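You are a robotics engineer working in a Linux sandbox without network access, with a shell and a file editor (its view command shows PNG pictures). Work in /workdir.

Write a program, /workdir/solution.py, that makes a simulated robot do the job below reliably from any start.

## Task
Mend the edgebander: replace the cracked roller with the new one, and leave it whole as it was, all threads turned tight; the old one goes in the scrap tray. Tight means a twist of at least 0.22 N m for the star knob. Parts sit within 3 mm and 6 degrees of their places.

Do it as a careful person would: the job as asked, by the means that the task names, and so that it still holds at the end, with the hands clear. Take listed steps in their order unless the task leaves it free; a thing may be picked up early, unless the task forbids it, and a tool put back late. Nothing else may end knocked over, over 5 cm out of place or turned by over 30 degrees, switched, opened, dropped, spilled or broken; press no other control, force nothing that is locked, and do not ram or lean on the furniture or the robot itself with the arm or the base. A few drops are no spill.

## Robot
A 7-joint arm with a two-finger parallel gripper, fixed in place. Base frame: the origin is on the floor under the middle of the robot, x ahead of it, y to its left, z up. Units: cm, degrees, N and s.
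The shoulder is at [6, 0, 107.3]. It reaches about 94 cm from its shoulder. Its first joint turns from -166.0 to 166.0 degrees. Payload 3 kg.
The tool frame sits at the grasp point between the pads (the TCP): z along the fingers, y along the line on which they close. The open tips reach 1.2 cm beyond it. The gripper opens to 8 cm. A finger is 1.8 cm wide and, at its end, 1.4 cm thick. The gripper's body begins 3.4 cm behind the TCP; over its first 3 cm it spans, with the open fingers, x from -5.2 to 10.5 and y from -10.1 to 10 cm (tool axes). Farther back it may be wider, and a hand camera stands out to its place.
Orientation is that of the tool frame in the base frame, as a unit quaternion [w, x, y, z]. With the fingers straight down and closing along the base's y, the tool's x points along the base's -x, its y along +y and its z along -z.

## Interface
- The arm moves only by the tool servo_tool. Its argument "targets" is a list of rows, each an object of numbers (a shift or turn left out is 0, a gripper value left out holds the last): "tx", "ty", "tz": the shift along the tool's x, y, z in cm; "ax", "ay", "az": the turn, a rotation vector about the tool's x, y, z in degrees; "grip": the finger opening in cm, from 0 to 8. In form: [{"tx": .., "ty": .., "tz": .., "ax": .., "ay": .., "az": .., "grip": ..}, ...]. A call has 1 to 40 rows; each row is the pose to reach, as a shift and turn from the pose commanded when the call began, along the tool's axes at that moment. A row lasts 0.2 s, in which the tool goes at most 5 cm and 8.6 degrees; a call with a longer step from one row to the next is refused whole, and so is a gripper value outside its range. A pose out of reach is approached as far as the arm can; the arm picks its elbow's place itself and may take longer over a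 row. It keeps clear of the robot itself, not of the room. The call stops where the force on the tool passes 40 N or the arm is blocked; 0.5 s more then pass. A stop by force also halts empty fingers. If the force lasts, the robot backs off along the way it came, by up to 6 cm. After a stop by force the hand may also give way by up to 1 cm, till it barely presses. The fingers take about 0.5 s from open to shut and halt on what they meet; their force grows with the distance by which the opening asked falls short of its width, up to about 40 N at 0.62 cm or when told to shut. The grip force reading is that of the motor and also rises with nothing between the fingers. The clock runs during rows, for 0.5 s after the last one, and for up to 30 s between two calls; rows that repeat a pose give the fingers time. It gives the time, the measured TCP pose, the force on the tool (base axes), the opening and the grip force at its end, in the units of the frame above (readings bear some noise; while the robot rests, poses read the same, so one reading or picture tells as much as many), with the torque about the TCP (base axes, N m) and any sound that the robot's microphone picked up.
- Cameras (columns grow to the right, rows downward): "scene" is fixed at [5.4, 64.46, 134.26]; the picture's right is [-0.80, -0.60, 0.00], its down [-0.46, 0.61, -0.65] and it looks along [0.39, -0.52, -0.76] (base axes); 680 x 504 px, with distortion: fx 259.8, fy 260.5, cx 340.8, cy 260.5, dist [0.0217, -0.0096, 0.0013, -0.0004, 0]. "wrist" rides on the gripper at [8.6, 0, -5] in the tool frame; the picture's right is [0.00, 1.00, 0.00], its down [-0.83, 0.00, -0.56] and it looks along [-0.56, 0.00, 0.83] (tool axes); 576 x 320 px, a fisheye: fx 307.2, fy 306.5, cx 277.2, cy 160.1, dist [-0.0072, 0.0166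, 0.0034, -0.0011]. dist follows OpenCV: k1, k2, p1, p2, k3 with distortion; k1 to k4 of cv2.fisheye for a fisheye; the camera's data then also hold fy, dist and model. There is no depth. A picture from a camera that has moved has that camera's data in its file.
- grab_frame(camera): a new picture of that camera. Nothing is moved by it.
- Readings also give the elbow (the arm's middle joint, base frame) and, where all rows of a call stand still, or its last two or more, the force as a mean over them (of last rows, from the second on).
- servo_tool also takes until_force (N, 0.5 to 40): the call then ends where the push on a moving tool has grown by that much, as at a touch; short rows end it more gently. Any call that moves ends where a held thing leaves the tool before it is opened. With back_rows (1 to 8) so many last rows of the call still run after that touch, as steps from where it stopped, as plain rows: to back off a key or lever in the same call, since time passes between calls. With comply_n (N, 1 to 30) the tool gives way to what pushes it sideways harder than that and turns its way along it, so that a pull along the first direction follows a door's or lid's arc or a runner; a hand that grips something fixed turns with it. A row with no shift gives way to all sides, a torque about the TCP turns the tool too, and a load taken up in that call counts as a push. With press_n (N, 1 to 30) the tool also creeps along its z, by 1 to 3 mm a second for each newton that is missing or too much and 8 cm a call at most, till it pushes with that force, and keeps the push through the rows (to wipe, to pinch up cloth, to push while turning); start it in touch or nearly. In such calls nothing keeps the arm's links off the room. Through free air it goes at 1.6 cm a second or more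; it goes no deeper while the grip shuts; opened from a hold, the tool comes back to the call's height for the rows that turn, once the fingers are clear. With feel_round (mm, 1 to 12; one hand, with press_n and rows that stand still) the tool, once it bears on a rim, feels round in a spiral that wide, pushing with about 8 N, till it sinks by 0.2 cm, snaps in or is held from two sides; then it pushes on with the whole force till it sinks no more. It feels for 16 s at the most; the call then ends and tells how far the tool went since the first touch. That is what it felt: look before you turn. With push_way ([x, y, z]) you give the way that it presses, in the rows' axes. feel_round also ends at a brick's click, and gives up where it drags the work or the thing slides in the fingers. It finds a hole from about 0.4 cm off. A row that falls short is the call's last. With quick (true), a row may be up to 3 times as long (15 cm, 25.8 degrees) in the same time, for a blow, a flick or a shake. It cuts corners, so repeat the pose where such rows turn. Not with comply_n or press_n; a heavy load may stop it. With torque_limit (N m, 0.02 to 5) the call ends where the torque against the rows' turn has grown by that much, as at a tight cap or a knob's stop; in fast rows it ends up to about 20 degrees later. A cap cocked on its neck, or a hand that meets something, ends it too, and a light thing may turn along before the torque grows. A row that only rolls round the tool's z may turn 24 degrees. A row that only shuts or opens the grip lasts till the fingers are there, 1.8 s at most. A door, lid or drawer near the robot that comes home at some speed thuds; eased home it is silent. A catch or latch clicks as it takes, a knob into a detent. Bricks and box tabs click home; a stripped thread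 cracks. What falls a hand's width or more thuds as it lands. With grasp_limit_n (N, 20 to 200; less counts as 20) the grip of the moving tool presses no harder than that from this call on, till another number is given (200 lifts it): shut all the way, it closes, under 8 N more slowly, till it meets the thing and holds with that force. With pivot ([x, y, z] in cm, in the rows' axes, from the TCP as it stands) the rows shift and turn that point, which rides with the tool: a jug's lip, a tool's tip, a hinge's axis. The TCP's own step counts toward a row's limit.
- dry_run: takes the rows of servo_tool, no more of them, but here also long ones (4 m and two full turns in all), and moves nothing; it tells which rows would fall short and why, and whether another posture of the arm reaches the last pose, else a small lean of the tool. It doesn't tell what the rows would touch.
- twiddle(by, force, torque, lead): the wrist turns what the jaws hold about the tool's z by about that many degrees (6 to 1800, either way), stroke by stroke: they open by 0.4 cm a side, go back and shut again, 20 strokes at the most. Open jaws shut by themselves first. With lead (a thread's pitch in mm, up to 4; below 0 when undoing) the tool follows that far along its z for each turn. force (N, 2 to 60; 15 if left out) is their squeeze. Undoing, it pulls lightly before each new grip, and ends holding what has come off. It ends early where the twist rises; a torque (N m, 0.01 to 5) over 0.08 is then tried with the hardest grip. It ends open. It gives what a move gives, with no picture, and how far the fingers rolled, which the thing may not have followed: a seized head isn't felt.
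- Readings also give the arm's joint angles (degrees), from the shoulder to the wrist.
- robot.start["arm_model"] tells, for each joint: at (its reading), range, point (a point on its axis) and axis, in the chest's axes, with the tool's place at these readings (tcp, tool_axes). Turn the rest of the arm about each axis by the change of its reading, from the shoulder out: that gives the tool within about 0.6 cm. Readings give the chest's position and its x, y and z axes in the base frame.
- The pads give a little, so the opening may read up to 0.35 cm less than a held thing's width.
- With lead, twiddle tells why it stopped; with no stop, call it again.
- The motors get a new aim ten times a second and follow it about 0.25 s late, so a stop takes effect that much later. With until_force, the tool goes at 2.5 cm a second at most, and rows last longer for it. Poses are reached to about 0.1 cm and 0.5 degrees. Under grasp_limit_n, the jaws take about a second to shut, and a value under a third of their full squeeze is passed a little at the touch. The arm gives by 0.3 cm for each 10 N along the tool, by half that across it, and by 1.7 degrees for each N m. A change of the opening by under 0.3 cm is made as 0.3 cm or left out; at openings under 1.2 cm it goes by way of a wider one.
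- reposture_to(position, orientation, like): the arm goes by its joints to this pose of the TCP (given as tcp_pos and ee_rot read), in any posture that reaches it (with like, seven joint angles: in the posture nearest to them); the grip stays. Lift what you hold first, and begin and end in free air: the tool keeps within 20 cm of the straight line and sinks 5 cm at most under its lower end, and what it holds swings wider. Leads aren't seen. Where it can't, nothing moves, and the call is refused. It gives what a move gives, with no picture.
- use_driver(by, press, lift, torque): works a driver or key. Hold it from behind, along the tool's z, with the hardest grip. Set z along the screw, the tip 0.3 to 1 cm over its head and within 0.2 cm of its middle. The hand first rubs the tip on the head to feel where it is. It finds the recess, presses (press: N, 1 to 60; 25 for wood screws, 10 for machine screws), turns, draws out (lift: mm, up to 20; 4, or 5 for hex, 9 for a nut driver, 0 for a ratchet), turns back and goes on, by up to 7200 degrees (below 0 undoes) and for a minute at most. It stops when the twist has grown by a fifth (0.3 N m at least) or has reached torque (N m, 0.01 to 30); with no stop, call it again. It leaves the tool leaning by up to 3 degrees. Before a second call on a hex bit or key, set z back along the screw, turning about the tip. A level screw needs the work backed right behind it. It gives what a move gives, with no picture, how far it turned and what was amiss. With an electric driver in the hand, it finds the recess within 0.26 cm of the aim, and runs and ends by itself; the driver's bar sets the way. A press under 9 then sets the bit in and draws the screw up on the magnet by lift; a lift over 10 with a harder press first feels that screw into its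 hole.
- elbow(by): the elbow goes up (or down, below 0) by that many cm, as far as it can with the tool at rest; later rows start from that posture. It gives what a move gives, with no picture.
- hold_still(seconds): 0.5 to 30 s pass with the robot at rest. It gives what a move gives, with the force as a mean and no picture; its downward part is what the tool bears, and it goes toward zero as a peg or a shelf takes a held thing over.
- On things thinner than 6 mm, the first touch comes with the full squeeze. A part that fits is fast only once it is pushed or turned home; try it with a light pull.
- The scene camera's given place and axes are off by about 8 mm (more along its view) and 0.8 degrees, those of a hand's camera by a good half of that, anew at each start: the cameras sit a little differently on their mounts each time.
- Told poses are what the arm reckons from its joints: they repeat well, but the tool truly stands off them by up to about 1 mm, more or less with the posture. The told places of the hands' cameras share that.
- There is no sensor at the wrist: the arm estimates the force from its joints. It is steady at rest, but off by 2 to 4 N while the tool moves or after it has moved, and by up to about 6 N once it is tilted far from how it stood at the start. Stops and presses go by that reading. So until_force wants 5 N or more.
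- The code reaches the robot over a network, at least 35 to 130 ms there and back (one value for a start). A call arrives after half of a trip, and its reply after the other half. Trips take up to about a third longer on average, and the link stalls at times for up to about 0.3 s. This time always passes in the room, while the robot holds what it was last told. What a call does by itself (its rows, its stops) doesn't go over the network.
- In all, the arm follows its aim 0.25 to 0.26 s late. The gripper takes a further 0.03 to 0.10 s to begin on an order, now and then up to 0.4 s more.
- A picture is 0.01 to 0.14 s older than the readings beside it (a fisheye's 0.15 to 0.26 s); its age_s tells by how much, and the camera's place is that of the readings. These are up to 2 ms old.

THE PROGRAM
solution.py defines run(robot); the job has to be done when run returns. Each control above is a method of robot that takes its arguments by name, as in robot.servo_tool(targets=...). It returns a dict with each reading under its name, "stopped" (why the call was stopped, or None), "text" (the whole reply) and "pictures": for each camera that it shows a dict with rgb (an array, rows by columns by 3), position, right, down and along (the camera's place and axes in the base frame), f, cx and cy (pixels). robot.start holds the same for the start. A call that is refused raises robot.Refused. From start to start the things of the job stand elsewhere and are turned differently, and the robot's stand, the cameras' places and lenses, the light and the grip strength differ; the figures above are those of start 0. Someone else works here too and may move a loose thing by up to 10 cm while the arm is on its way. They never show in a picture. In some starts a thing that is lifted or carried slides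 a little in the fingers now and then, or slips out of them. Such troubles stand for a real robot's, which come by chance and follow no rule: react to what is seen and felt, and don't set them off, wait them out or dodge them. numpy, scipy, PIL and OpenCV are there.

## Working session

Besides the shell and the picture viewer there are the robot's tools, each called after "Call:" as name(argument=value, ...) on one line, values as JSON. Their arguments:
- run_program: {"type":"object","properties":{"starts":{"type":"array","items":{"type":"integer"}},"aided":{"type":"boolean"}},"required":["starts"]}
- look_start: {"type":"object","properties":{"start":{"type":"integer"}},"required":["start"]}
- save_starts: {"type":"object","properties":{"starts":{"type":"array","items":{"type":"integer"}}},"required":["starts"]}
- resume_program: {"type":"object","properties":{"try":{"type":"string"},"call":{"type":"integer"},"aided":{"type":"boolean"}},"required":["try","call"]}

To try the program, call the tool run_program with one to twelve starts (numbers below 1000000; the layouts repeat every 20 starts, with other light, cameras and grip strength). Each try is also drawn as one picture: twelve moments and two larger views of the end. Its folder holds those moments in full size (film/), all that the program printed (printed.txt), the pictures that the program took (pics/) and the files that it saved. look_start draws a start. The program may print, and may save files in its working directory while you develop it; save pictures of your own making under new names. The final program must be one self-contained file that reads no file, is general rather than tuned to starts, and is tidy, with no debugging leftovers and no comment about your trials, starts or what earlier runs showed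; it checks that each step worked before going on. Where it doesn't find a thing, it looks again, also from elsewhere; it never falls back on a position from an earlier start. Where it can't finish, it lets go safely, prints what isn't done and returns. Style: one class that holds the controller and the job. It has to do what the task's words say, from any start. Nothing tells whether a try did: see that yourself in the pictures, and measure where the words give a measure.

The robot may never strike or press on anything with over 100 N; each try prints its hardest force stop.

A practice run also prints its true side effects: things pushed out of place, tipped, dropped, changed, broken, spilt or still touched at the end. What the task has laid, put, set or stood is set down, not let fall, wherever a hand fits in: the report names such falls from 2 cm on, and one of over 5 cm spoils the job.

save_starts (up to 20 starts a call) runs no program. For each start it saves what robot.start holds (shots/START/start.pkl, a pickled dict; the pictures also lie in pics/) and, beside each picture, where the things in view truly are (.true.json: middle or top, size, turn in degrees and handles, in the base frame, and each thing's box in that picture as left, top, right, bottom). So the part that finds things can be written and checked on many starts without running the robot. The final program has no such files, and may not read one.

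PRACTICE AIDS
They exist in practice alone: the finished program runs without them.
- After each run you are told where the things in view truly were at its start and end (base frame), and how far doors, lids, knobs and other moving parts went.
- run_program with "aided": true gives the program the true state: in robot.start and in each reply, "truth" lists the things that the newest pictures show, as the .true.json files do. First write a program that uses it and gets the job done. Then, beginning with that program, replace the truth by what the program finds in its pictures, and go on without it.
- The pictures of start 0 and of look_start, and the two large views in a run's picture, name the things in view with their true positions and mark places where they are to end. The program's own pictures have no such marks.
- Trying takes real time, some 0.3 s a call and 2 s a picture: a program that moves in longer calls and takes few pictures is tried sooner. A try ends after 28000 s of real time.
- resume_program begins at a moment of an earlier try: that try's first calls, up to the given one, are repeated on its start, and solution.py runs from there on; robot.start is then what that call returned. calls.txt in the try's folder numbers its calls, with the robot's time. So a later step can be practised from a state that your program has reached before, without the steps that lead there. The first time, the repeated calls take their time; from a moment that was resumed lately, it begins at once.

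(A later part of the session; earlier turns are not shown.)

```bash
cd /workdir && sed -n 720,1254p solution.py | head -c 29500
```

```text
            view.coil = cv2.dilate(cover(view, [(self.machine, COIL)]).astype(np.uint8), np.ones((5, 5)))
        return view

    def look_from(self, x, y, z, yaw=0.0):
        """A picture with the hand at a place in the machine's frame, or as near to it as it may go."""
        with suppress(OutOfReach):
            self.travel(self.machine @ level(*np.minimum((x, y), FREE_UP_TO), z, yaw) @ DOWN, 8.0)
        return self.look()

    def look_over(self, place, aside=0.0):
        x, y, z = (inverse(self.machine) @ place)[:3, 3]
        return self.look_from(x, y + aside, max(z + 8, OVERHEAD))

    def screens(self, place, but=None):
        """All that may hide a thing from the camera, in the thing's own frame."""
        held = [(self.held_place, THINGS[self.held].shapes)] if self.held else []
        return [(inverse(place) @ where, shapes) for where, shapes in self.solids(but) + held]

    def machine_outlines(self, *names):
        """The outlines of the plate and of the named parts in their seats."""
        return [(np.eye(4), [PLATE], "bright", self.screens(self.machine))] + [
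            (THINGS[name].seat, THINGS[name].shapes, THINGS[name].colour, self.screens(self.machine, name))
            for name in names]

    def set_machine(self, place):
        self.machine = place
        self.places = {name: place @ THINGS[name].seat for name in (OLD, BAR, KNOB)}

    def sight_machine(self):
        """Get the hand camera over the machine, looking around for it if need be."""
        plate_z = USUAL_BENCH_HEIGHT - BENCH_Z
        home = pose(self.robot.start["tcp_pos"]) @ DOWN
        for azimuth in (0, 35, -35, 70, -70):
            self.machine = None
            self.travel(level(yaw=azimuth) @ home, 8.0)
            for camera in ("scene", "wrist"):
                score, place = spot_machine(self.look(camera), plate_z)
                if score > 0.55:
                    self.travel(place @ level(-3, 0, 25) @ DOWN)
                    view = self.look()
                    score, place = spot_machine(view, plate_z)
                if score > 0.55:
                    self.set_machine(place)
                    place, _, match = fit_outlines([view], place, self.machine_outlines(BAR),
                                                   [2, 2, 0.5, 0, 0, 5], (20, 12, 6, 3))
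                    if match > 0.35:
                        return self.set_machine(place)
        raise Setback("the edgebander is nowhere to be seen")

    def survey(self):
        """Measure the machine's pose and the hand camera's mount together, the height by a touch."""
        self.mount = np.eye(4)
        self.sight_machine()
        views = [self.look_from(*place) for place in SURVEY_POSES]
        outlines = self.machine_outlines(BAR, KNOB)
        place, _, match = fit_outlines(views, self.machine, outlines, [1, 1, 2, 0, 0, 3], (20, 14, 8, 4),
                                       mount_freedom=[0.4, 0.4, 0, 0.6, 0.6, 0.6])
        if match < 0.5:
            raise Setback("the edgebander does not look as it should")
        touch = THINGS[KNOB].seat[2, 3] + THINGS[KNOB].half + TIP
        self.go(place @ level(z=touch + 3.6) @ DOWN)
        self.open(0)
        if not any(self.feel(-4, speed=0.55) for _ in range(2)):
            raise Setback("the fingers did not feel the star knob")
        place[2, 3] = self.tool[2, 3] - touch
        self.go(raised(self.tool, 2))
        place, self.mount, match = fit_outlines(views, place, outlines, [1, 1, 0, 0, 0, 3], (20, 14, 8, 4, 3, 2.5),
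                                                mount_freedom=[0.4, 0.4, 0.6, 0.6, 0.6, 0.6])
        if match < 0.5:
            raise Setback("the edgebander does not look as it should")
        self.set_machine(place)

    def spindle_lift(self, name, place):
        """How far above its seat a part sits on the spindle; None if it is not on the spindle."""
        if name == TRAY:
            return None
        shift = (inverse(self.machine) @ place)[:3, 3] - THINGS[name].seat[:3, 3]
        return shift[2] if np.linalg.norm(shift[:2]) < 0.6 and shift[2] > -0.6 else None

    def in_tray(self, point):
        return TRAY in self.places and bool(np.all(np.abs(carry(inverse(self.places[TRAY]), point)[:2]) < TRAY_INSIDE))

    def guess(self, name, view):
        """Likely poses of a loose thing in a view, best first."""
        def on_plate(point):
            return distance_to([(self.machine, [BASE])], np.append(point[:2], z - 1)) < 0

        def perched(point):
            return distance_to([(self.machine, [PERCH])], point) < 0

        def on_bench(point):
            ours = distance_to([(self.machine, [WORKPLACE])], point) < 0
            return ours and not on_plate(point) and (name == TRAY or not self.in_tray(point))

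        z = self.machine[2, 3]
        supports = [(z + BENCH_Z, on_bench)]
        if name != TRAY:
            supports += [(z, on_plate), (z + PERCH.zs[0], perched),
                         (z + BENCH_Z + THINGS[TRAY].half + TRAY_FLOOR, self.in_tray)]
        hidden = cover(view, view.hand) | (view.coil > 0)
        return [place for overlap, place in guesses(view, THINGS[name], supports, hidden) if overlap > 0.45]

    def measure(self, name, views, start, freedom=None):
        """Fit a thing to views, by default as it rests; gives how well it matches and its pose."""
        thing = THINGS[name]
        if freedom is None:
            yaw = 0 if thing.period == 0 and lean_of(name, start) < 5 else 10
            freedom = [1, 1, 0.03, 0, 0, yaw] if self.spindle_lift(name, start) is None else [0.04, 0.1, 0.4, 0, 0, yaw]
        outline = (np.eye(4), thing.shapes, thing.colour, self.screens(start, name))
        axes = level(yaw=heading_of(self.tool))
        place, _, match = fit_outlines(views, start, [outline], freedom, (14, 8, 4, 3), axes)
        return match, place

    def possible(self, name, place):
        """Whether a thing can be at a place: not in the middle of something else."""
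        on_spindle = self.spindle_lift(name, place) is not None
        return name == TRAY or on_spindle or distance_to(self.solids(name), place[:3, 3]) > 0.1

    def propped(self, place):
        """Whether the bar, seen at about this place, must be lying on or against something."""
        return self.spindle_lift(BAR, place) is None and (
            lean_of(BAR, place) > 20 or clearance(place, THINGS[BAR].shapes, self.solids(BAR)) < -0.25)

    def recognise(self, name, views, rough):
        """Find a thing in near views, lying, leaning or on the spindle, and note its pose; True if it is there."""
        def astray(place):
            return apart(place, rough) > 5

        def rank(fit):
            return 0.2 * astray(fit[1]) - fit[0]

        thing = THINGS[name]
        starts = [rough] + [place for view in views for place in sorted(self.guess(name, view), key=astray)[:6]]
        if name != TRAY:
            starts += [self.machine @ thing.seat @ level(z=lift, yaw=yaw)
                       for lift in np.arange(0, entry_of(name) + 0.4, 0.6)
                       for yaw in ((0, 20, 40) if name == KNOB else (0,))]
        fits = sorted((self.measure(name, views, start) for start in starts), key=rank)
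        if rank(fits[0]) > -0.75 and name != TRAY:
            leaning = [self.measure(name, views, place, ANY_WAY) for _, place in fits[:4]]
            fits += [(match - 0.15, place) for match, place in leaning]
        enough = 0.4 if name in (TRAY, BAR) else 0.55
        fits = [(match, place) for match, place in fits if match > enough and self.possible(name, place)]
        if fits:
            _, place = min(fits, key=rank)
            for _ in range(3 if name == BAR and self.propped(place) else 0):
                _, place = self.measure(name, views, place, ANY_WAY)
            self.places[name] = place
        return bool(fits)

    def still_there(self, name, view, enough):
        """Measure a thing where it is thought to be; True if it has not moved."""
        match, place = self.measure(name, [view], self.places[name])
        there = match > enough and apart(place, self.places[name]) < 0.6
        if there:
            self.places[name] = place
        return there

    def inspect(self, name, rough):
        """Look from two sides at a place where a thing may be; True if it is there or close by."""
        for _ in range(3):
            if not self.recognise(name, [self.look_over(rough, aside) for aside in (-4, 4)], rough):
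                return False
            if apart(rough, self.places[name]) < 5:
                return True
            rough = self.places[name]
        return False

    def find(self, name):
        """Look for a thing where it was last, then from the lookouts; gives its pose."""
        if name in self.places:
            if self.still_there(name, self.look_over(self.places[name]), 0.5 if name == TRAY else 0.75):
                return self.places[name]
            if self.inspect(name, self.places.pop(name)):
                return self.places[name]
        tried = []
        for lookout in LOOKOUTS:
            for rough in self.guess(name, self.look_from(*lookout))[:3] + self.guess(name, self.look("scene"))[:2]:
                if all(apart(rough, other) > 3 for other in tried):
                    tried.append(rough)
                    if self.inspect(name, rough):
                        return self.places[name]
        self.places.pop(name, None)
        raise Setback(f"the {name} is nowhere to be seen")

    def measure_hold(self, view):
        """See how the held thing sits in the fingers; it mostly slides along them."""
        thing = THINGS[self.held]
        place, _, match = fit_outlines([view], self.held_place, [(np.eye(4), thing.shapes, thing.colour, [])],
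                                       [0.02, 0.1, 0.4, 0, 0, 2 if thing.period else 0], (24, 14, 8, 4, 3), self.tool)
        if match < 0.45:
            raise Setback(f"the {self.held} sits askew in the fingers")
        self.hold = inverse(self.tool) @ place

    # ------------------------------------------------------------ handling

    def grasps(self, name, place):
        """Ways to take a thing with the jaws closing level, as (cost, pose of the tool)."""
        thing, axis, front = THINGS[name], place[:3, 2], yaw_of(self.machine)
        lying = name != BAR and abs(axis[2]) < 0.99
        for extra, shift in enumerate(pinches(place) if on_a_slant(name, place) else []):
            yield from ((cost + extra, tool) for cost, tool in self.grasps(name, pose(shift) @ righted(place)))
        offsets = (0, -2, 2, -2.6, 2.6, -3.2, 3.2, -4, 4) if name == BAR else (0,)
        if on_end(name, place):
            yaws = [(heading_of(place) + turn, 0) for turn in (0, 180)]
            offsets = [offset for offset in offsets if offset * place[2, 0] > 0]
        elif name == BAR:
            yaws = [(yaw_of(place) + turn, 0) for turn in (0, 180)]
        elif lying:
            turns = (0, 90, 180, 270) if name == OLD and abs(axis[2]) < 0.3 else (0, 180)
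            yaws = [(np.degrees(np.arctan2(axis[1], axis[0])) + turn, 0) for turn in turns]
        elif name == KNOB:
            yaws = [(yaw_of(place) + turn, 0.0 if turn % 60 else 0.25) for turn in range(0, 360, 30)]
            yaws += [(front + turn, 1.0) for turn in range(0, 360, 90)]
        else:
            yaws = [(front + turn, 0) for turn in range(0, 360, 15)]
        for (yaw, cost), pitch, offset in product(yaws, (0, -15, 15, -22, 22, -30, 30, 40, 50), offsets):
            tool = level(*carry(place, (offset, 0, 0)), yaw) @ pitched(pitch) @ DOWN
            if axial(inverse(tool) @ place):
                tool[2, 3] += 1.9
            elif lying:
                tool[:3, 3] += 0.3 * UP + axis * (0.25 if name == KNOB else -1.4 * tool[:3, 2] @ axis)
            else:
                tool[2, 3] += thing.grip * axis[2] ** 2 - 0.7 * abs(place[2, 1]) + min(abs(pitch), 30) / 120
            askew = lean_of(name, inverse(tool @ DOWN) @ place) + 8 * abs(offset)
            to_rear = max(-tool[:3, 2] @ self.machine[:3, 0], 0)
            failures = sum(apart(tool, other) < 1 and np.linalg.norm(turn_of(inverse(other) @ tool)) < 10
                           for other in self.failed_grasps)
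            cost += abs(wrap(yaw - front)) / 300 + askew / 30 + 0.3 * (askew > 3) + to_rear + failures
            yield cost, tool
            if not axial(inverse(tool) @ place):
                yield cost + 2, raised(tool, 0.35)      # a shallow grip, for where nothing else fits

    def plan_grasp(self, name, place):
        """The grasp that suits best and leaves the hand room: its worth, the tool in the thing's frame, the opening."""
        best = (-np.inf, None, None)
        for cost, tool in sorted(self.grasps(name, place), key=lambda grasp: grasp[0]):
            width = width_in(name, inverse(tool) @ place)
            for spare in (2.0, 1.0):
                if 0.5 - cost > best[0]:
                    room = min(self.room(raised(tool, 0.3), width + gap, name) for gap in (spare, 0))
                    worth = min(room, 0.5) - cost - (2 - spare) / 10
                    if room > 0.2 and worth > best[0] and self.reaches(tool):
                        best = (worth, inverse(place) @ tool, width + spare)
        return best

    def draw_clear(self, name):
        """Draw a thing that the fingers cannot get round towards the open, with their shut tips on its top."""
        shapes, place, solids = THINGS[name].shapes, self.places[name], self.solids(name)
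        heights = carry(place, rim_points(shapes))[:, 2]
        foot, top = (np.append(place[:2, 3], z) for z in (heights.min(), heights.max()))

        def promise(shift):
            free = min(clearance(raised(pose(share * shift) @ place, 0.4), shapes, solids) for share in (0.5, 1))
            borne = distance_to(solids, foot + 1.3 * shift) < 0.4
            worth = self.plan_grasp(name, pose(shift) @ place)[0] if free > 0.1 else -np.inf
            repeats = sum(np.linalg.norm(foot + shift - aim) < 0.8 for aim in self.drags)
            return max(worth, -6) + 5 * min(free, 0.2) + 2 * borne - 2 * repeats - shift @ self.machine[:3, 0] / 10

        def suits(shift, tool):
            return all(self.room(pose(share * shift) @ tool, 0, name) > 0.2 for share in (0, 1)) and self.reaches(tool)

        front = yaw_of(self.machine)
        shifts = [level(yaw=front + turn)[:3, 0] * way for turn in range(0, 360, 45) for way in (1.8, 3.5)]
        ends = [(-2.8, 0), (2.8, 0), *product((-3.5, 3.5), (-1.1, 1.1))] if name == BAR else []
        spots = [top + place[:3, :2] @ offset for offset in [(0, 0), *ends]]
        tools = [level(*spot, front + turn) @ pitched(pitch) @ DOWN @ level(z=-TIP)
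                 for spot in spots for pitch in (0, 15, -15, 24, 34, 45) for turn in (0, 30, -30, 60, -60, 90, -90)]
        ways = product(sorted(shifts, key=promise, reverse=True)[:4], tools)
        shift, tool = next((way for way in ways if suits(*way)), (None, None))
        if tool is None:
            raise Setback(f"the fingers have no room at the {name}")
        self.drags.append(foot + shift)
        self.travel(raised(tool, 1.5), 0.0)
        if self.feel(-3):
            self.move(pose(shift) @ self.tool, 1.5, press_n=8, push_way=(-self.tool[2, :3]).tolist())
        self.go(raised(self.tool, 3), 5)

    def turn_knob(self, by, torque):
        """Turn the knob on its thread with the fingers around it; gives the robot's report."""
        if self.held:
            self.places[KNOB], self.held = self.held_place, None
        self.shut(KNOB)
        self.work(self.robot.twiddle, by=by, lead=float(np.sign(by) * THREAD_PITCH_MM), torque=torque)
        return self.reading["text"]

    def take_knob(self):
        """Grip the knob again after turning it."""
        self.shut(KNOB)
        self.held = KNOB
        del self.places[KNOB]

    def knob_is_fast(self):
        """Try the gripped knob with a light pull; if it is loose, it comes along."""
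        gripped = self.tool
        fast = self.feel(0.7, 7)
        if fast:
            self.go(gripped, 1.0)
        return fast

    def grip(self, name, grasp, opening):
        """Go down to a thing, looking at it on the way, and close the jaws on it."""
        loose = self.spindle_lift(name, self.places[name]) is None
        self.failed_grasps.append(self.places[name] @ grasp)
        self.travel(raised(self.places[name] @ grasp, 5.5), opening)
        for height, speed in ((2.5, 2.5), (0, 1.5)):
            if not self.still_there(name, self.look(), 0.4) and loose:
                raise Setback(f"the {name} is no longer where it was")
            self.go(raised(self.places[name] @ grasp, height), speed, until_force=8)
        self.settle(self.places[name] @ grasp)
        self.shut(name)
        self.failed_grasps.pop()
        self.held, self.hold = name, inverse(self.tool) @ self.places.pop(name)
        self.hold[1, 3] = 0
        if name != KNOB and tilt_of(DOWN @ self.hold) > 90:
            self.hold = self.hold @ pose(turn=(180, 0, 0))

    def pick(self, name):
        """Find a thing, take it, unscrew it if need be and lift it free."""
        lift = self.spindle_lift(name, self.find(name))
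        _, grasp, opening = self.plan_grasp(name, self.places[name])
        if grasp is None:
            self.draw_clear(name)
            raise Setback(f"the {name} lay too close to something")
        self.grip(name, grasp, opening)
        if name == KNOB and lift is not None and (lift < 0.3 or self.knob_is_fast()):
            if not any("come off" in self.turn_knob(-1080, UNDOING_NM) for _ in range(6)):
                raise Setback("the star knob does not come off")
            self.take_knob()
        way = 1.0 if lift is None else entry_of(name) + 1.0 - self.spindle_height()
        if not self.move(raised(self.tool, way), 2.5, until_force=15):
            self.release()
            raise Setback(f"the {name} is stuck")

    def spindle_height(self):
        """How far the held part is above its seat."""
        return self.held_place[2, 3] - self.machine[2, 3] - THINGS[self.held].seat[2, 3]

    def pick_square(self, name):
        """Pick a part so that it hangs square in the upright hand, standing it up first if need be."""
        for _ in range(5):
            self.pick(name)
            upright = lean_of(name, DOWN @ self.hold) < 3 and abs(self.hold[0, 3]) < 1
            if upright or (name == OLD and axial(self.hold)):
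                return
            self.park()
        raise Setback(f"the {name} does not stand up")

    def release(self):
        """Open the jaws a little and draw back upwards."""
        self.places[self.held] = self.held_place
        self.open(self.reading["opening"] + 1.2)
        self.go(raised(self.tool, 3), 5)

    def set_down(self, place):
        """Lower the held thing onto its place, let go of it and draw back."""
        name = self.held
        self.travel(raised(place, 1.5) @ inverse(self.hold))
        if not any(self.feel(-2.3) for _ in range(2)):
            raise Setback(f"the {name} found nothing to stand on")
        self.release()
        self.places[name][2, 3] = place[2, 3]
        if lean_of(name, place) < 25:
            self.places[name] = plumbed(self.places[name])

    def set_down_here(self):
        if any(self.feel(-6, speed=1.0) for _ in range(4)):
            self.release()

    def park(self):
        """Set the held thing down on the plate, as upright as it goes, where it and the hand have most room."""
        thing, solids = THINGS[self.held], self.solids()
        axis = DOWN[:3, :3] @ self.hold[:3, 1 if axial(self.hold) else 2]
        upright = wrap(-np.degrees(np.arctan2(axis[0], axis[2])) - 10, 360 if self.held == KNOB else 180) + 10
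        pitches = {float(np.clip(upright, -limit, limit)) for limit in (15, 30, 40, 50)}
        rolls = (-25, 25) if axial(self.hold) else (0,)     # a bar on its edge is set down leaning, to tip flat
        choices = []
        for pitch, roll in product(pitches, rolls):
            awkward = abs(pitch) > 20 or abs(self.hold[0, 3]) > 1
            for yaw in (0, 45, -45, 90, -90, 135) if awkward else (0, 20, -20):
                turned = level(yaw=yaw_of(self.machine) + yaw) @ pose(turn=(roll, 0, 0))
                turned = turned @ pitched(pitch) @ DOWN @ self.hold
                turned[:3, 3] = 0
                lean = lean_of(self.held, turned)
                foot = thing.half if lean < 8 else -carry(turned, rim_points(thing.shapes))[:, 2].min()
                for x, y in PARKING:
                    place = pose(carry(self.machine, (x, y, foot))) @ turned
                    tool = place @ inverse(self.hold)
                    gap = min(self.room(raised(tool, 0.3), width_in(self.held, self.hold) + 1.4),
                              clearance(raised(place, 0.5), thing.shapes, solids))
                    alone = min(apart(place, other) for other in [self.machine, *self.places.values()])
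                    to_rear = np.maximum(self.machine[:3, 0] @ np.column_stack([-tool[:3, 2], place[:3, 2]]), 0).sum()
                    worth = 10 * min(gap, 0.45) + min(alone, 9) / 10 - lean / 20 - abs(yaw) / 200 - 3 * to_rear
                    choices.append((worth, place))
        for _, place in sorted(choices, key=lambda choice: -choice[0]):
            if self.reaches(raised(place, -0.8) @ inverse(self.hold)):
                return self.set_down(place)
        raise Setback(f"there is no place for the {self.held}")

    def facing(self, place):
        """A place for the held thing, turned as its shape allows to bring the camera to the machine's front."""
        turn = wrap(yaw_of(self.machine) - heading_of(place @ inverse(self.hold)))
        return spun(place, turn - (wrap(turn, 180) if self.held == BAR else 0))

    def feel_round(self):
        self.rows(np.zeros((2, 6)), press_n=10, feel_round=4)

    def thread_onto_spindle(self):
        """Bring the held part over the spindle, aim by a picture of both and get the stud into its hole."""
        entry = entry_of(self.held)
        seat = self.facing(self.machine @ THINGS[self.held].seat)
        self.travel(raised(seat, entry + 1.7) @ inverse(self.hold))
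        view = self.look()
        self.measure_hold(view)
        machine, _, match = fit_outlines([view], self.machine, self.machine_outlines(),
                                         [0.1, 0.1, 0, 0, 0, 0], (6, 4, 3))
        if match > 0.4:
            seat = machine @ inverse(self.machine) @ seat
        self.settle(raised(seat, entry + 0.6) @ inverse(self.hold))
        if self.feel(-1.4, 7, 0.5) and self.spindle_height() > entry - 0.15:
            self.feel_round()

    # ------------------------------------------------------------ the steps

    def take_off(self, name):
        """Take a part off the spindle and park it on the plate."""
        if name == BAR and self.plan_grasp(BAR, self.find(BAR))[1] is None:
            self.scrap_old_roller()     # a bar that has fallen beside the roller has more room without it
        self.pick(name)
        self.park()
        if self.spindle_lift(name, self.find(name)) is not None:
            raise Setback(f"the {name} is still on the spindle")

    def scrap_old_roller(self):
        """Set the cracked roller down in the tray, unless it is seen to be there."""
        for _ in range(3):
            self.find(TRAY)
            if self.in_tray(self.find(OLD)[:3, 3]) and self.places[OLD][2, 3] < self.places[TRAY][2, 3] + 1.7:
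                return
            self.pick_square(OLD)
            middle = raised(self.places[TRAY], TRAY_FLOOR + THINGS[OLD].half)
            place = self.facing(middle @ DOWN @ pose(turn=turn_of(self.hold)))
            short_of_it = pose(10 * unit((self.held_place - place)[:3, 3] * (1, 1, 0))) @ raised(place, 3.6)
            self.travel(self.lifted_clear(short_of_it @ inverse(self.hold)))
            self.travel(raised(place, 3.6) @ inverse(self.hold))
            if not self.still_there(TRAY, self.look(), 0.25):
                raise Setback("the scrap tray is no longer where it was")
            self.set_down(place)
        raise Setback("the cracked roller is not in the scrap tray")

    def seated(self, name):
        """Look whether a part is in its seat."""
        lift = self.spindle_lift(name, self.find(name))
        return lift is not None and abs(lift) < 0.3

    def fit(self, name):
        """Slide the roller or the bar down the spindle till it bears, unless it is seen to be there."""
        if self.seated(name):
            return
        self.pick_square(name)
        self.thread_onto_spindle()
        for _ in range(5):
            before = self.spindle_height()
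            self.feel(-before - 0.3, 8, 1.0)
            if self.spindle_height() < 0.7:
                break
            if before - self.spindle_height() < 0.15:
                self.feel_round()
        else:
            raise Setback(f"the {name} does not go down the spindle")
        self.release()
        if not self.seated(name):
            raise Setback(f"the {name} is not in its seat")

    def fasten_knob(self):
        """Start the knob on its thread, try it with a pull and turn it tight."""
        self.pick_square(KNOB)
        self.thread_onto_spindle()
        self.turn_knob(360, TIGHT_NM)
        self.take_knob()
        if not self.knob_is_fast():
            raise Setback("the star knob has not caught the thread")
        tight = any("rose to the torque" in self.turn_knob(1080, TIGHT_NM) for _ in range(5))
        self.places[KNOB] = self.machine @ THINGS[KNOB].seat
        if not (self.seated(KNOB) and tight):
            raise Setback("the star knob is not tight in its seat")

    def attempt(self, label, step, *arguments):
        """Run a step; True if it worked."""
        try:
            step(*arguments)
        except (Setback, self.robot.Refused, ValueError) as trouble:
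            print(f"Setback in the step '{label}': {trouble}.")
            return False
        return True

    def draw_back(self):
        """Take the empty hand up, with the jaws wider if they catch on something."""
        clear = self.lifted_clear(raised(self.tool, 2))
        if not self.move(clear, 2.5, until_force=15):
            self.open(self.reading["opening"] + 1.5)
            self.go(clear, 2.5, until_force=15)

    def let_go(self):
        """Set down what is held, on the plate or else where it is, and take the empty hand up."""
        for way_out in (self.park, self.set_down_here, self.release):
            if self.held:
                self.attempt("let go", way_out)
        self.attempt("draw back", self.draw_back)

    def mend(self):
        steps = [("find the edgebander", self.survey),
                 ("find the new roller", self.find, NEW),
                 ("find the scrap tray", self.find, TRAY),
                 ("take off the star knob", self.take_off, KNOB),
                 ("take off the bridge bar", self.take_off, BAR),
                 ("put the cracked roller in the scrap tray", self.scrap_old_roller),
                 ("fit the new roller", self.fit, NEW),
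                 ("fit the bridge bar", self.fit, BAR),
                 ("screw the star knob tight", self.fasten_knob),
                 ("see that the cracked roller is still in the tray", self.scrap_old_roller)]
        for index, step in enumerate(steps):
            for _ in range(ATTEMPTS):
                if self.attempt(*step):
                    break
                self.let_go()
            else:
                print("Not done: " + "; ".join(label for label, *_ in steps[index:]) + ".")
                return
        self.let_go()
        print("The edgebander is mended.")


def run(robot):
    Mender(robot).mend()
```

Call:
run_program(starts=[280,281,282,283,284,285,286,287,288,289,290,291])

```text
start 280: the program ran to its end; ended at 667 s after 220 calls; force stops 0; side effects: none; picture: runs/092_start280/film.png
truly, at the start (base frame, cm): roller middle [14.8, 56.3, 76.1], turned -36.0 degrees; bridge bar middle [40.4, 46.0, 81.6], turned -45.0 degrees; star knob middle [38.6, 44.3, 83.2], turned -45.0 degrees; cracked roller middle [38.6, 44.3, 78.9], turned -45.0 degrees; scrap top [21.0, 65.1, 74.4], turned 125.0 degrees; screw foot middle [48.3, 24.5, 75.6], turned -45.0 degrees; screw foot middle [54.3, 30.5, 75.6], turned -45.0 degrees; screw foot middle [60.3, 36.6, 75.6], turned -45.0 degrees; leg socket middle [54.2, 18.6, 75.7], turned -51.0 degrees; leg socket middle [60.2, 24.6, 75.7], turned -47.0 degrees; leg socket middle [66.3, 30.6, 75.7], turned -43.0 degrees; screw foot middle [66.3, 42.6, 75.6], turned -45.0 degrees
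truly, at the end (base frame, cm): roller middle [38.6, 44.3, 78.9], turned -35.0 degrees; bridge bar middle [40.3, 46.0, 81.6], turned -45.0 degrees; star knob middle [38.6, 44.3, 83.2], turned 68.0 degrees; cracked roller middle [21.0, 65.2, 76.5], turned -45.0 degrees; scrap top [21.0, 65.1, 74.4], turned 125.0 degrees; scrap tray middle [21.0, 65.1, 75.4], turned 125.0 degrees; edgebander leaflet middle [48.4, 73.8, 87.3], turned -27.0 degrees
The edgebander is mended.

start 281: the program ran to its end; ended at 756 s after 228 calls; force stops 2, the hardest at 40 N; side effects: none; picture: runs/092_start281/film.png
truly, at the start (base frame, cm): roller middle [12.5, 42.8, 76.1], turned -105.0 degrees; bridge bar middle [36.8, 35.4, 81.6], turned -45.0 degrees; star knob middle [35.1, 33.7, 83.2], turned -45.0 degrees; cracked roller middle [35.1, 33.7, 78.9], turned -45.0 degrees; scrap top [7.0, 62.2, 74.4], turned -45.0 degrees; screw foot middle [44.8, 13.9, 75.6], turned -45.0 degrees; screw foot middle [50.8, 20.0, 75.6], turned -45.0 degrees; leg socket middle [50.7, 8.0, 75.7], turned -51.0 degrees; screw foot middle [56.8, 26.0, 75.6], turned -45.0 degrees; leg socket middle [56.7, 14.0, 75.7], turned -47.0 degrees; leg socket middle [62.7, 20.0, 75.7], turned -43.0 degrees; screw foot middle [62.8, 32.0, 75.6], turned -45.0 degrees; leg socket middle [68.7, 26.0, 75.7], turned -39.0 degrees
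truly, at the end (base frame, cm): roller middle [35.1, 33.6, 78.9], turned -90.0 degrees; bridge bar middle [36.9, 35.4, 81.6], turned -45.0 degrees; star knob middle [35.1, 33.7, 83.2], turned 63.0 degrees; cracked roller middle [7.1, 62.2, 76.5], turned -45.0 degrees; scrap top [7.0, 62.2, 74.4], turned -45.0 degrees; scrap tray middle [7.0, 62.2, 75.4], turned -45.0 degrees; edgebander leaflet middle [37.1, 76.5, 87.3], turned -35.0 degrees
The edgebander is mended.

start 282: the program ran to its end; ended at 676 s after 227 calls; force stops 0; side effects: none; picture: runs/092_start282/film.png
truly, at the start (base frame, cm): roller middle [26.0, 51.9, 76.1], turned 153.0 degrees; bridge bar middle [47.4, 39.0, 81.6], turned -45.0 degrees; star knob middle [45.7, 37.2, 83.2], turned -45.0 degrees; cracked roller middle [45.7, 37.2, 78.9], turned -45.0 degrees; scrap top [17.7, 65.8, 74.4], turned -45.0 degrees; screw foot middle [55.4, 17.5, 75.6], turned -45.0 degrees; screw foot middle [61.4, 23.5, 75.6], turned -45.0 degrees; leg socket middle [61.3, 11.6, 75.7], turned -51.0 degrees; leg socket middle [67.3, 17.6, 75.7], turned -47.0 degrees; screw foot middle [67.4, 29.5, 75.6], turned -45.0 degrees; leg socket middle [73.3, 23.6, 75.7], turned -43.0 degrees; screw foot middle [73.4, 35.5, 75.6], turned -45.0 degrees; leg socket middle [79.3, 29.6, 75.7], turned -39.0 degrees
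truly, at the end (base frame, cm): roller middle [45.6, 37.2, 78.9], turned 152.0 degrees; bridge bar middle [47.4, 38.9, 81.6], turned -45.0 degrees; star knob middle [45.7, 37.2, 83.2], turned 133.0 degrees; cracked roller middle [17.6, 65.8, 76.5], turned -44.0 degrees; scrap top [17.7, 65.8, 74.4], turned -45.0 degrees; scrap tray middle [17.7, 65.8, 75.4], turned -45.0 degrees; edgebander leaflet middle [59.1, 61.3, 87.3], turned -56.0 degrees
The edgebander is mended.

start 283: the program ran to its end; ended at 652 s after 219 calls; force stops 0; side effects: none; picture: runs/092_start283/film.png
truly, at the start (base frame, cm): roller middle [14.6, 43.4, 76.1], turned -104.0 degrees; bridge bar middle [40.4, 39.0, 81.6], turned -45.0 degrees; star knob middle [38.6, 37.2, 83.2], turned -45.0 degrees; cracked roller middle [38.6, 37.2, 78.9], turned -45.0 degrees; scrap top [12.7, 56.7, 74.4], turned -124.0 degrees; screw foot middle [48.3, 17.5, 75.6], turned -45.0 degrees; screw foot middle [54.3, 23.5, 75.6], turned -45.0 degrees; leg socket middle [54.2, 11.5, 75.7], turned -51.0 degrees; leg socket middle [60.2, 17.6, 75.7], turned -47.0 degrees; screw foot middle [60.3, 29.5, 75.6], turned -45.0 degrees; leg socket middle [66.2, 23.6, 75.7], turned -43.0 degrees; screw foot middle [66.3, 35.5, 75.6], turned -45.0 degrees; leg socket middle [72.3, 29.6, 75.7], turned -39.0 degrees
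truly, at the end (base frame, cm): roller middle [38.6, 37.2, 78.9], turned -104.0 degrees; bridge bar middle [40.4, 38.9, 81.6], turned -45.0 degrees; star knob middle [38.6, 37.2, 83.2], turned 74.0 degrees; cracked roller middle [12.8, 56.8, 76.5], turned -45.0 degrees; scrap top [12.7, 56.7, 74.4], turned -124.0 degrees; scrap tray middle [12.7, 56.7, 75.4], turned -124.0 degrees; edgebander leaflet middle [46.2, 68.6, 87.3], turned -43.0 degrees
The edgebander is mended.

start 284: the program ran to its end; ended at 703 s after 258 calls; force stops 0; side effects: none; picture: runs/092_start284/film.png
truly, at the start (base frame, cm): roller middle [53.2, -28.9, 76.1], turned 127.0 degrees; bridge bar middle [35.4, -43.9, 81.6], turned -135.0 degrees; star knob middle [33.7, -42.1, 83.2], turned -135.0 degrees; cracked roller middle [33.7, -42.1, 78.9], turned -135.0 degrees; scrap top [62.2, -14.1, 74.4], turned -135.0 degrees; scrap tray middle [62.2, -14.1, 75.4], turned -135.0 degrees
truly, at the end (base frame, cm): roller middle [33.6, -42.1, 78.9], turned 126.0 degrees; bridge bar middle [35.4, -43.9, 81.6], turned -135.0 degrees; star knob middle [33.7, -42.1, 83.2], turned -16.0 degrees; cracked roller middle [62.3, -14.2, 76.5], turned -135.0 degrees; scrap top [62.2, -14.1, 74.4], turned -135.0 degrees; scrap tray middle [62.2, -14.1, 75.4], turned -135.0 degrees; edgebander leaflet middle [73.8, -46.5, 87.3], turned -116.0 degrees
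Setback in the step 'take off the bridge bar': the bridge bar slipped out of the fingers.
The edgebander is mended.

start 285: the program ran to its end; ended at 691 s after 233 calls; force stops 0; side effects: none; picture: runs/092_start285/film.png
truly, at the start (base frame, cm): roller middle [24.3, 54.0, 76.1], turned -152.0 degrees; bridge bar middle [47.4, 46.1, 81.6], turned -45.0 degrees; star knob middle [45.7, 44.3, 83.2], turned -45.0 degrees; cracked roller middle [45.7, 44.3, 78.9], turned -45.0 degrees; scrap top [15.9, 63.4, 74.4], turned 171.0 degrees; scrap tray middle [15.9, 63.4, 75.4], turned 171.0 degrees
truly, at the end (base frame, cm): roller middle [45.7, 44.3, 78.9], turned -121.0 degrees; bridge bar middle [47.4, 46.1, 81.6], turned -45.0 degrees; star knob middle [45.7, 44.3, 83.2], turned 130.0 degrees; cracked roller middle [15.9, 63.4, 76.5], turned -45.0 degrees; scrap top [15.9, 63.4, 74.4], turned 171.0 degrees; scrap tray middle [15.9, 63.4, 75.4], turned 171.0 degrees
The edgebander is mended.

start 286: the program ran to its end; ended at 808 s after 317 calls; force stops 0; side effects: none; picture: runs/092_start286/film.png
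truly, at the start (base frame, cm): roller middle [23.1, 58.7, 76.1], turned -168.0 degrees; bridge bar middle [43.9, 42.5, 81.6], turned -45.0 degrees; star knob middle [42.1, 40.7, 83.2], turned -45.0 degrees; cracked roller middle [42.1, 40.7, 78.9], turned -45.0 degrees; scrap top [14.1, 69.3, 74.4], turned -45.0 degrees
truly, at the end (base frame, cm): roller middle [42.1, 40.8, 78.9], turned -18.0 degrees; bridge bar middle [43.9, 42.5, 81.6], turned -45.0 degrees; star knob middle [42.1, 40.7, 83.2], turned 72.0 degrees; cracked roller middle [14.2, 69.3, 76.5], turned -45.0 degrees; scrap top [14.1, 69.3, 74.4], turned -45.0 degrees; scrap tray middle [14.1, 69.3, 75.4], turned -45.0 degrees; edgebander leaflet middle [36.9, 76.5, 87.3], turned -49.0 degrees
Setback in the step 'fit the new roller': the new roller is no longer where it was.
Setback in the step 'fit the new roller': the new roller slipped out of the fingers.
Setback in the step 'fit the new roller': the arm does not reach.
The edgebander is mended.

start 287: the program ran to its end; ended at 677 s after 228 calls; force stops 0; side effects: none; picture: runs/092_start287/film.png
truly, at the start (base frame, cm): roller middle [29.4, 49.8, 76.1], turned -14.0 degrees; bridge bar middle [51.0, 35.4, 81.6], turned -45.0 degrees; star knob middle [49.2, 33.7, 83.2], turned -45.0 degrees; cracked roller middle [49.2, 33.7, 78.9], turned -45.0 degrees; scrap top [21.2, 62.2, 74.4], turned -45.0 degrees; scrap tray middle [21.2, 62.2, 75.4], turned -45.0 degrees; edgebander leaflet middle [55.4, 59.0, 87.3], turned -43.0 degrees
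truly, at the end (base frame, cm): roller middle [49.2, 33.7, 78.9], turned -14.0 degrees; bridge bar middle [51.0, 35.5, 81.6], turned -45.0 degrees; star knob middle [49.2, 33.7, 83.2], turned 133.0 degrees; cracked roller middle [21.2, 62.2, 76.5], turned -45.0 degrees; scrap top [21.2, 62.3, 74.4], turned -45.0 degrees; scrap tray middle [21.2, 62.3, 75.4], turned -45.0 degrees; edgebander leaflet middle [55.4, 59.0, 87.3], turned -43.0 degrees
The edgebander is mended.

start 288: the program ran to its end; ended at 689 s after 224 calls; force stops 0; side effects: none; picture: runs/092_start288/film.png
truly, at the start (base frame, cm): roller middle [60.2, 17.1, 76.1], turned 44.0 degrees; bridge bar middle [66.1, -11.0, 81.6], turned -90.0 degrees; star knob middle [63.6, -11.0, 83.2], turned -90.0 degrees; cracked roller middle [63.6, -11.0, 78.9], turned -90.0 degrees; scrap top [64.0, 29.0, 74.4], turned -90.0 degrees
truly, at the end (base frame, cm): roller middle [63.6, -11.0, 78.9], turned 44.0 degrees; bridge bar middle [66.1, -11.0, 81.6], turned -90.0 degrees; star knob middle [63.6, -11.0, 83.2], turned 87.0 degrees; cracked roller middle [64.1, 29.0, 76.5], turned -90.0 degrees; scrap top [64.0, 29.0, 74.4], turned -90.0 degrees; scrap tray middle [64.0, 29.0, 75.4], turned -90.0 degrees; edgebander leaflet middle [97.8, 19.1, 87.3], turned -84.0 degrees
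The edgebander is mended.

start 289: the program ran to its end; ended at 678 s after 230 calls; force stops 0; side effects: none; picture: runs/092_start289/film.png
truly, at the start (base frame, cm): roller middle [39.6, 58.5, 76.1], turned -85.0 degrees; bridge bar middle [54.5, 39.0, 81.6], turned -45.0 degrees; star knob middle [52.7, 37.2, 83.2], turned -45.0 degrees; cracked roller middle [52.7, 37.2, 78.9], turned -45.0 degrees; scrap top [24.7, 65.8, 74.4], turned -45.0 degrees
truly, at the end (base frame, cm): roller middle [52.7, 37.2, 78.9], turned -85.0 degrees; bridge bar middle [54.5, 39.0, 81.6], turned -45.0 degrees; star knob middle [52.7, 37.2, 83.2], turned 74.0 degrees; cracked roller middle [24.7, 65.7, 76.5], turned -45.0 degrees; scrap top [24.7, 65.8, 74.4], turned -45.0 degrees; scrap tray middle [24.7, 65.8, 75.4], turned -45.0 degrees; edgebander leaflet middle [54.5, 73.6, 87.3], turned -38.0 degrees
The edgebander is mended.

start 290: the program ran to its end; ended at 695 s after 225 calls; force stops 0; side effects: none; picture: runs/092_start290/film.png
truly, at the start (base frame, cm): roller middle [39.7, 67.9, 76.1], turned -3.0 degrees; bridge bar middle [47.4, 46.1, 81.6], turned -45.0 degrees; star knob middle [45.7, 44.3, 83.2], turned -45.0 degrees; cracked roller middle [45.7, 44.3, 78.9], turned -45.0 degrees; scrap top [17.6, 72.8, 74.4], turned -45.0 degrees
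truly, at the end (base frame, cm): roller middle [45.6, 44.3, 78.9], turned -3.0 degrees; bridge bar middle [47.4, 46.0, 81.6], turned -45.0 degrees; star knob middle [45.7, 44.3, 83.2], turned 69.0 degrees; cracked roller middle [17.7, 72.9, 76.5], turned -45.0 degrees; scrap top [17.7, 72.9, 74.4], turned -45.0 degrees; scrap tray middle [17.7, 72.9, 75.4], turned -45.0 degrees; edgebander leaflet middle [58.5, 77.2, 87.3], turned -32.0 degrees
The edgebander is mended.

start 291: the program ran to its end; ended at 742 s after 253 calls; force stops 0; side effects: none; picture: runs/092_start291/film.png
truly, at the start (base frame, cm): roller middle [-0.5, 56.4, 76.1], turned 128.0 degrees; bridge bar middle [33.3, 39.0, 81.6], turned -45.0 degrees; star knob middle [31.5, 37.2, 83.2], turned -45.0 degrees; cracked roller middle [31.5, 37.2, 78.9], turned -45.0 degrees; scrap top [3.5, 65.8, 74.4], turned -45.0 degrees; scrap tray middle [3.5, 65.8, 75.4], turned -45.0 degrees
truly, at the end (base frame, cm): roller middle [31.5, 37.2, 78.9], turned 122.0 degrees; bridge bar middle [33.3, 39.0, 81.6], turned -45.0 degrees; star knob middle [31.5, 37.2, 83.2], turned -46.0 degrees; cracked roller middle [3.5, 65.8, 76.5], turned -46.0 degrees; scrap top [3.5, 65.8, 74.4], turned -45.0 degrees; scrap tray middle [3.5, 65.8, 75.4], turned -45.0 degrees; edgebander leaflet middle [41.2, 70.5, 87.3], turned -62.0 degrees
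Setback in the step 'fit the new roller': the new roller is no longer where it was.
The edgebander is mended.
```

```bash
cd /workdir && ls runs/092_start281 && grep -n -i -E "stop|40 N|force" runs/092_start281/calls.txt | head -20; echo ...; sed -n 150,230p runs/092_start281/calls.txt | cut -c1-220
```

```text
calls.txt
film
film.png
pics
printed.txt
solution.py
...
150 401.1 s servo_tool
151 406.0 s servo_tool
152 410.4 s servo_tool
153 410.5 s grab_frame
154 412.1 s servo_tool
155 413.2 s servo_tool
156 414.2 s servo_tool
157 418.0 s servo_tool
158 424.8 s servo_tool
159 425.9 s servo_tool
160 427.3 s servo_tool
161 429.8 s servo_tool
162 430.8 s servo_tool
163 430.9 s grab_frame
164 432.6 s servo_tool
165 432.7 s grab_frame
166 433.0 s grab_frame
167 433.2 s dry_run
168 434.3 s servo_tool
169 435.9 s servo_tool
170 438.4 s servo_tool
171 438.6 s grab_frame
172 440.7 s servo_tool
173 440.8 s grab_frame
174 443.6 s servo_tool
175 445.4 s servo_tool
176 446.9 s servo_tool
177 450.8 s servo_tool
178 453.0 s servo_tool
179 453.1 s grab_frame
180 454.7 s servo_tool
181 455.8 s servo_tool
182 456.8 s servo_tool
183 458.9 s servo_tool
184 478.6 s servo_tool
185 479.8 s servo_tool
186 481.7 s servo_tool
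187 483.3 s servo_tool
188 485.8 s servo_tool
189 486.8 s servo_tool
190 486.9 s grab_frame
191 489.0 s servo_tool
192 490.2 s servo_tool
193 490.4 s grab_frame
194 490.6 s dry_run
195 491.6 s servo_tool
196 492.7 s servo_tool
197 494.9 s servo_tool
198 495.1 s grab_frame
199 497.4 s servo_tool
200 497.5 s grab_frame
201 500.2 s servo_tool
202 502.1 s servo_tool
203 503.3 s servo_tool
204 507.2 s servo_tool
205 509.6 s servo_tool
206 509.8 s grab_frame
207 511.3 s servo_tool
208 514.3 s servo_tool
209 515.5 s servo_tool
210 544.5 s twiddle
211 546.1 s servo_tool
212 547.3 s servo_tool
213 548.3 s servo_tool
214 549.5 s servo_tool
215 606.5 s twiddle
216 608.3 s servo_tool
217 675.2 s twiddle
218 677.1 s servo_tool
219 737.6 s twiddle
220 741.2 s servo_tool
221 742.2 s servo_tool
222 748.1 s servo_tool
223 748.2 s grab_frame
224 752.3 s servo_tool
225 753.7 s servo_tool
226 753.8 s grab_frame
227 754.2 s grab_frame
228 756.1 s servo_tool
```

View /workdir/runs/092_start281/film.png

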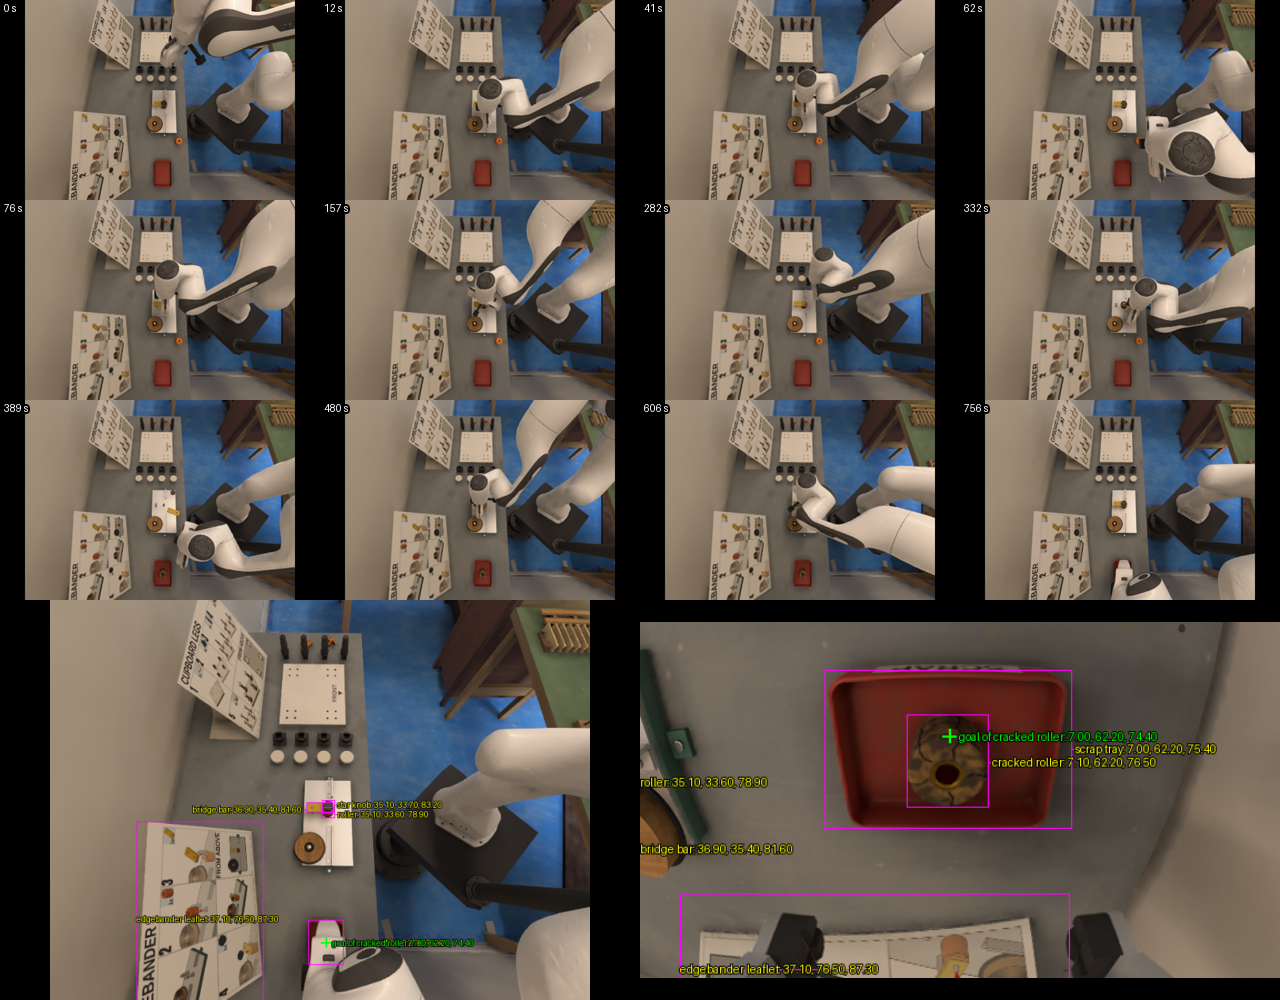

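```bash
cd /workdir && cat build.sh && ./build.sh dev && tail -60 solution.py
```

```text
#!/bin/bash
# build.sh final | dev [extra files]
cd /workdir
cat src/a_geom.py src/b_model.py src/c_vision.py src/d_job.py > dev/lib.py
cp dev/lib.py solution.py
if [ "$1" != final ]; then shift; cat dev/trace.py "$@" >> solution.py; fi
python3 -m py_compile solution.py && wc -l dev/lib.py
1254 dev/lib.py
            if name == 'dry_run':
                s.calls += 0
                if 'every row' not in o['text']: _log('      dry', o['text'][:120])
            elif name == 'grab_frame':
                s.n += 1; pic = o['pictures'][k['camera']]
                _pk.dump(dict(pic=pic, tcp=m.reading['tcp_pos'], rot=m.reading['ee_rot'], opening=m.reading['opening'], truth=o.get('truth'),
                              machine=m.machine, mount=m.mount, places=dict(m.places), held=m.held, hold=m.hold), open('p%03d.pkl' % s.n, 'wb'))
                out = ''
                for t in o.get('truth') or []:
                    if t['name'] in _TN:
                        key = (t['centre'], t['yaw'], t['tilt'])
                        if s.truth.get(t['name']) != key:
                            s.truth[t['name']] = key
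                            c = np.array(t['centre'], float)
                            if m.held == _TN[t['name']]:
                                out += ' TRUE-HELD %s %s t%s' % (t['name'], carry(inverse(m.tool), c).round(2), t['tilt'])
                            elif m.machine is not None:
                                out += ' TRUE %s %s y%.0f t%s' % (t['name'], carry(inverse(m.machine), c).round(2), wrap(t['yaw'] + 90 - yaw_of(m.machine)), t['tilt'])
                            else: out += ' TRUE %s %s' % (t['name'], key)
                _log('      #%d pic %d %s%s' % (s.calls, s.n, k['camera'], out))
            else:
                q = o['ee_rot']; T = pose(o['tcp_pos'], Rotation.from_quat(np.roll(q, -1)).as_rotvec(degrees=True))
                opts = {a: b for a, b in k.items() if a != 'targets'}
                extra = [l for l in o['text'].split('chest axes')[-1].split('\n')[1:] if l.strip() and not l.startswith(('stopped', 'joints allow', 'truth', 'stops so far'))]
                _log('      #%d %s t%.0f %s %s o%.2f F%s Tz%.2f q7 %.0f %s %s' % (s.calls, name[:5], o['time_s'], opts or '', _pl(T @ DOWN), o['opening'], o['ft_force'], o['ft_torque'][2], o['joint angles'][-1],
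                     'STOP ' + o['stopped'][:110] if o['stopped'] else '', ' | '.join(extra)[:400]))
            return o
        return g
def _trace(name, post=None):
    f = getattr(Mender, name)
    @_ft.wraps(f)
    def g(self, *a, **k):
        _M[0] = self
        if post is None: _log('%s %s' % (name, _fmt(a)))
        try: r = f(self, *a, **k)
        except Setback as e:
            if not getattr(e, 'seen', 0): _log('SETBACK in', name, ':', e); e.seen = 1
            raise
        if post: 
            line = post(self, a, r)
            if line: _log('   %s %s' % (name, line))
        return r
    setattr(Mender, name, g)
for _n in 'mend survey take_off scrap_old_roller fit fasten_knob find inspect draw_clear pick park set_down thread_onto_spindle let_go'.split():
    if hasattr(Mender, _n): _trace(_n)
_trace('set_machine', lambda s, a, r: '%s %.2f mount %s %s' % (s.machine[:3, 3].round(2), yaw_of(s.machine), s.mount[:3, 3].round(2), turn_of(s.mount).round(2)))
_trace('measure', lambda s, a, r: '%s %.2f %s' % (a[0], r[0], _pl(r[1])) if r[0] > 0.3 or len(a[1]) == 1 else None)
_trace('recognise', lambda s, a, r: '%s %s' % (a[0], _pl(s.places[a[0]]) if r else 'NO'))
_trace('measure_hold', lambda s, a, r: '%s' % (_hp(s.hold),))
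_trace('plan_grasp', lambda s, a, r: None if a[1] is not s.places.get(a[0]) else 'none' if r[1] is None else '%s' % _fmt([a[1] @ r[1] @ DOWN, r[2]]))
_fo = fit_outlines
def fit_outlines(views, place, outlines, *a, **k):
    r = _fo(views, place, outlines, *a, **k)
    if outlines[0][2] == 'bright': _log('   machine fit %.2f %s' % (r[2], _pl(r[0])))
    return r
def run(robot):
    t = _time.process_time()
    m = Mender(_Proxy(robot)); _M[0] = m
    m.mend()
    _log('cpu %.0f s' % (_time.process_time() - t))
```

Call:
run_program(starts=[281])

```text
start 281: the program ran to its end; ended at 692 s after 227 calls; force stops 0; side effects: none; picture: runs/093_start281/film.png
truly, at the start (base frame, cm): roller middle [12.5, 42.8, 76.1], turned -105.0 degrees; bridge bar middle [36.8, 35.4, 81.6], turned -45.0 degrees; star knob middle [35.1, 33.7, 83.2], turned -45.0 degrees; cracked roller middle [35.1, 33.7, 78.9], turned -45.0 degrees; scrap top [7.0, 62.2, 74.4], turned -45.0 degrees; screw foot middle [44.8, 13.9, 75.6], turned -45.0 degrees; screw foot middle [50.8, 20.0, 75.6], turned -45.0 degrees; leg socket middle [50.7, 8.0, 75.7], turned -51.0 degrees; screw foot middle [56.8, 26.0, 75.6], turned -45.0 degrees; leg socket middle [56.7, 14.0, 75.7], turned -47.0 degrees; leg socket middle [62.7, 20.0, 75.7], turned -43.0 degrees; screw foot middle [62.8, 32.0, 75.6], turned -45.0 degrees; leg socket middle [68.7, 26.0, 75.7], turned -39.0 degrees
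truly, at the end (base frame, cm): roller middle [35.0, 33.6, 78.9], turned -90.0 degrees; bridge bar middle [36.8, 35.4, 81.6], turned -45.0 degrees; star knob middle [35.1, 33.7, 83.2], turned 72.0 degrees; cracked roller middle [7.1, 62.2, 76.5], turned -45.0 degrees; scrap top [7.0, 62.2, 74.4], turned -45.0 degrees; scrap tray middle [7.0, 62.2, 75.4], turned -45.0 degrees; edgebander leaflet middle [37.1, 76.5, 87.3], turned -35.0 degrees
The edgebander is mended.
```

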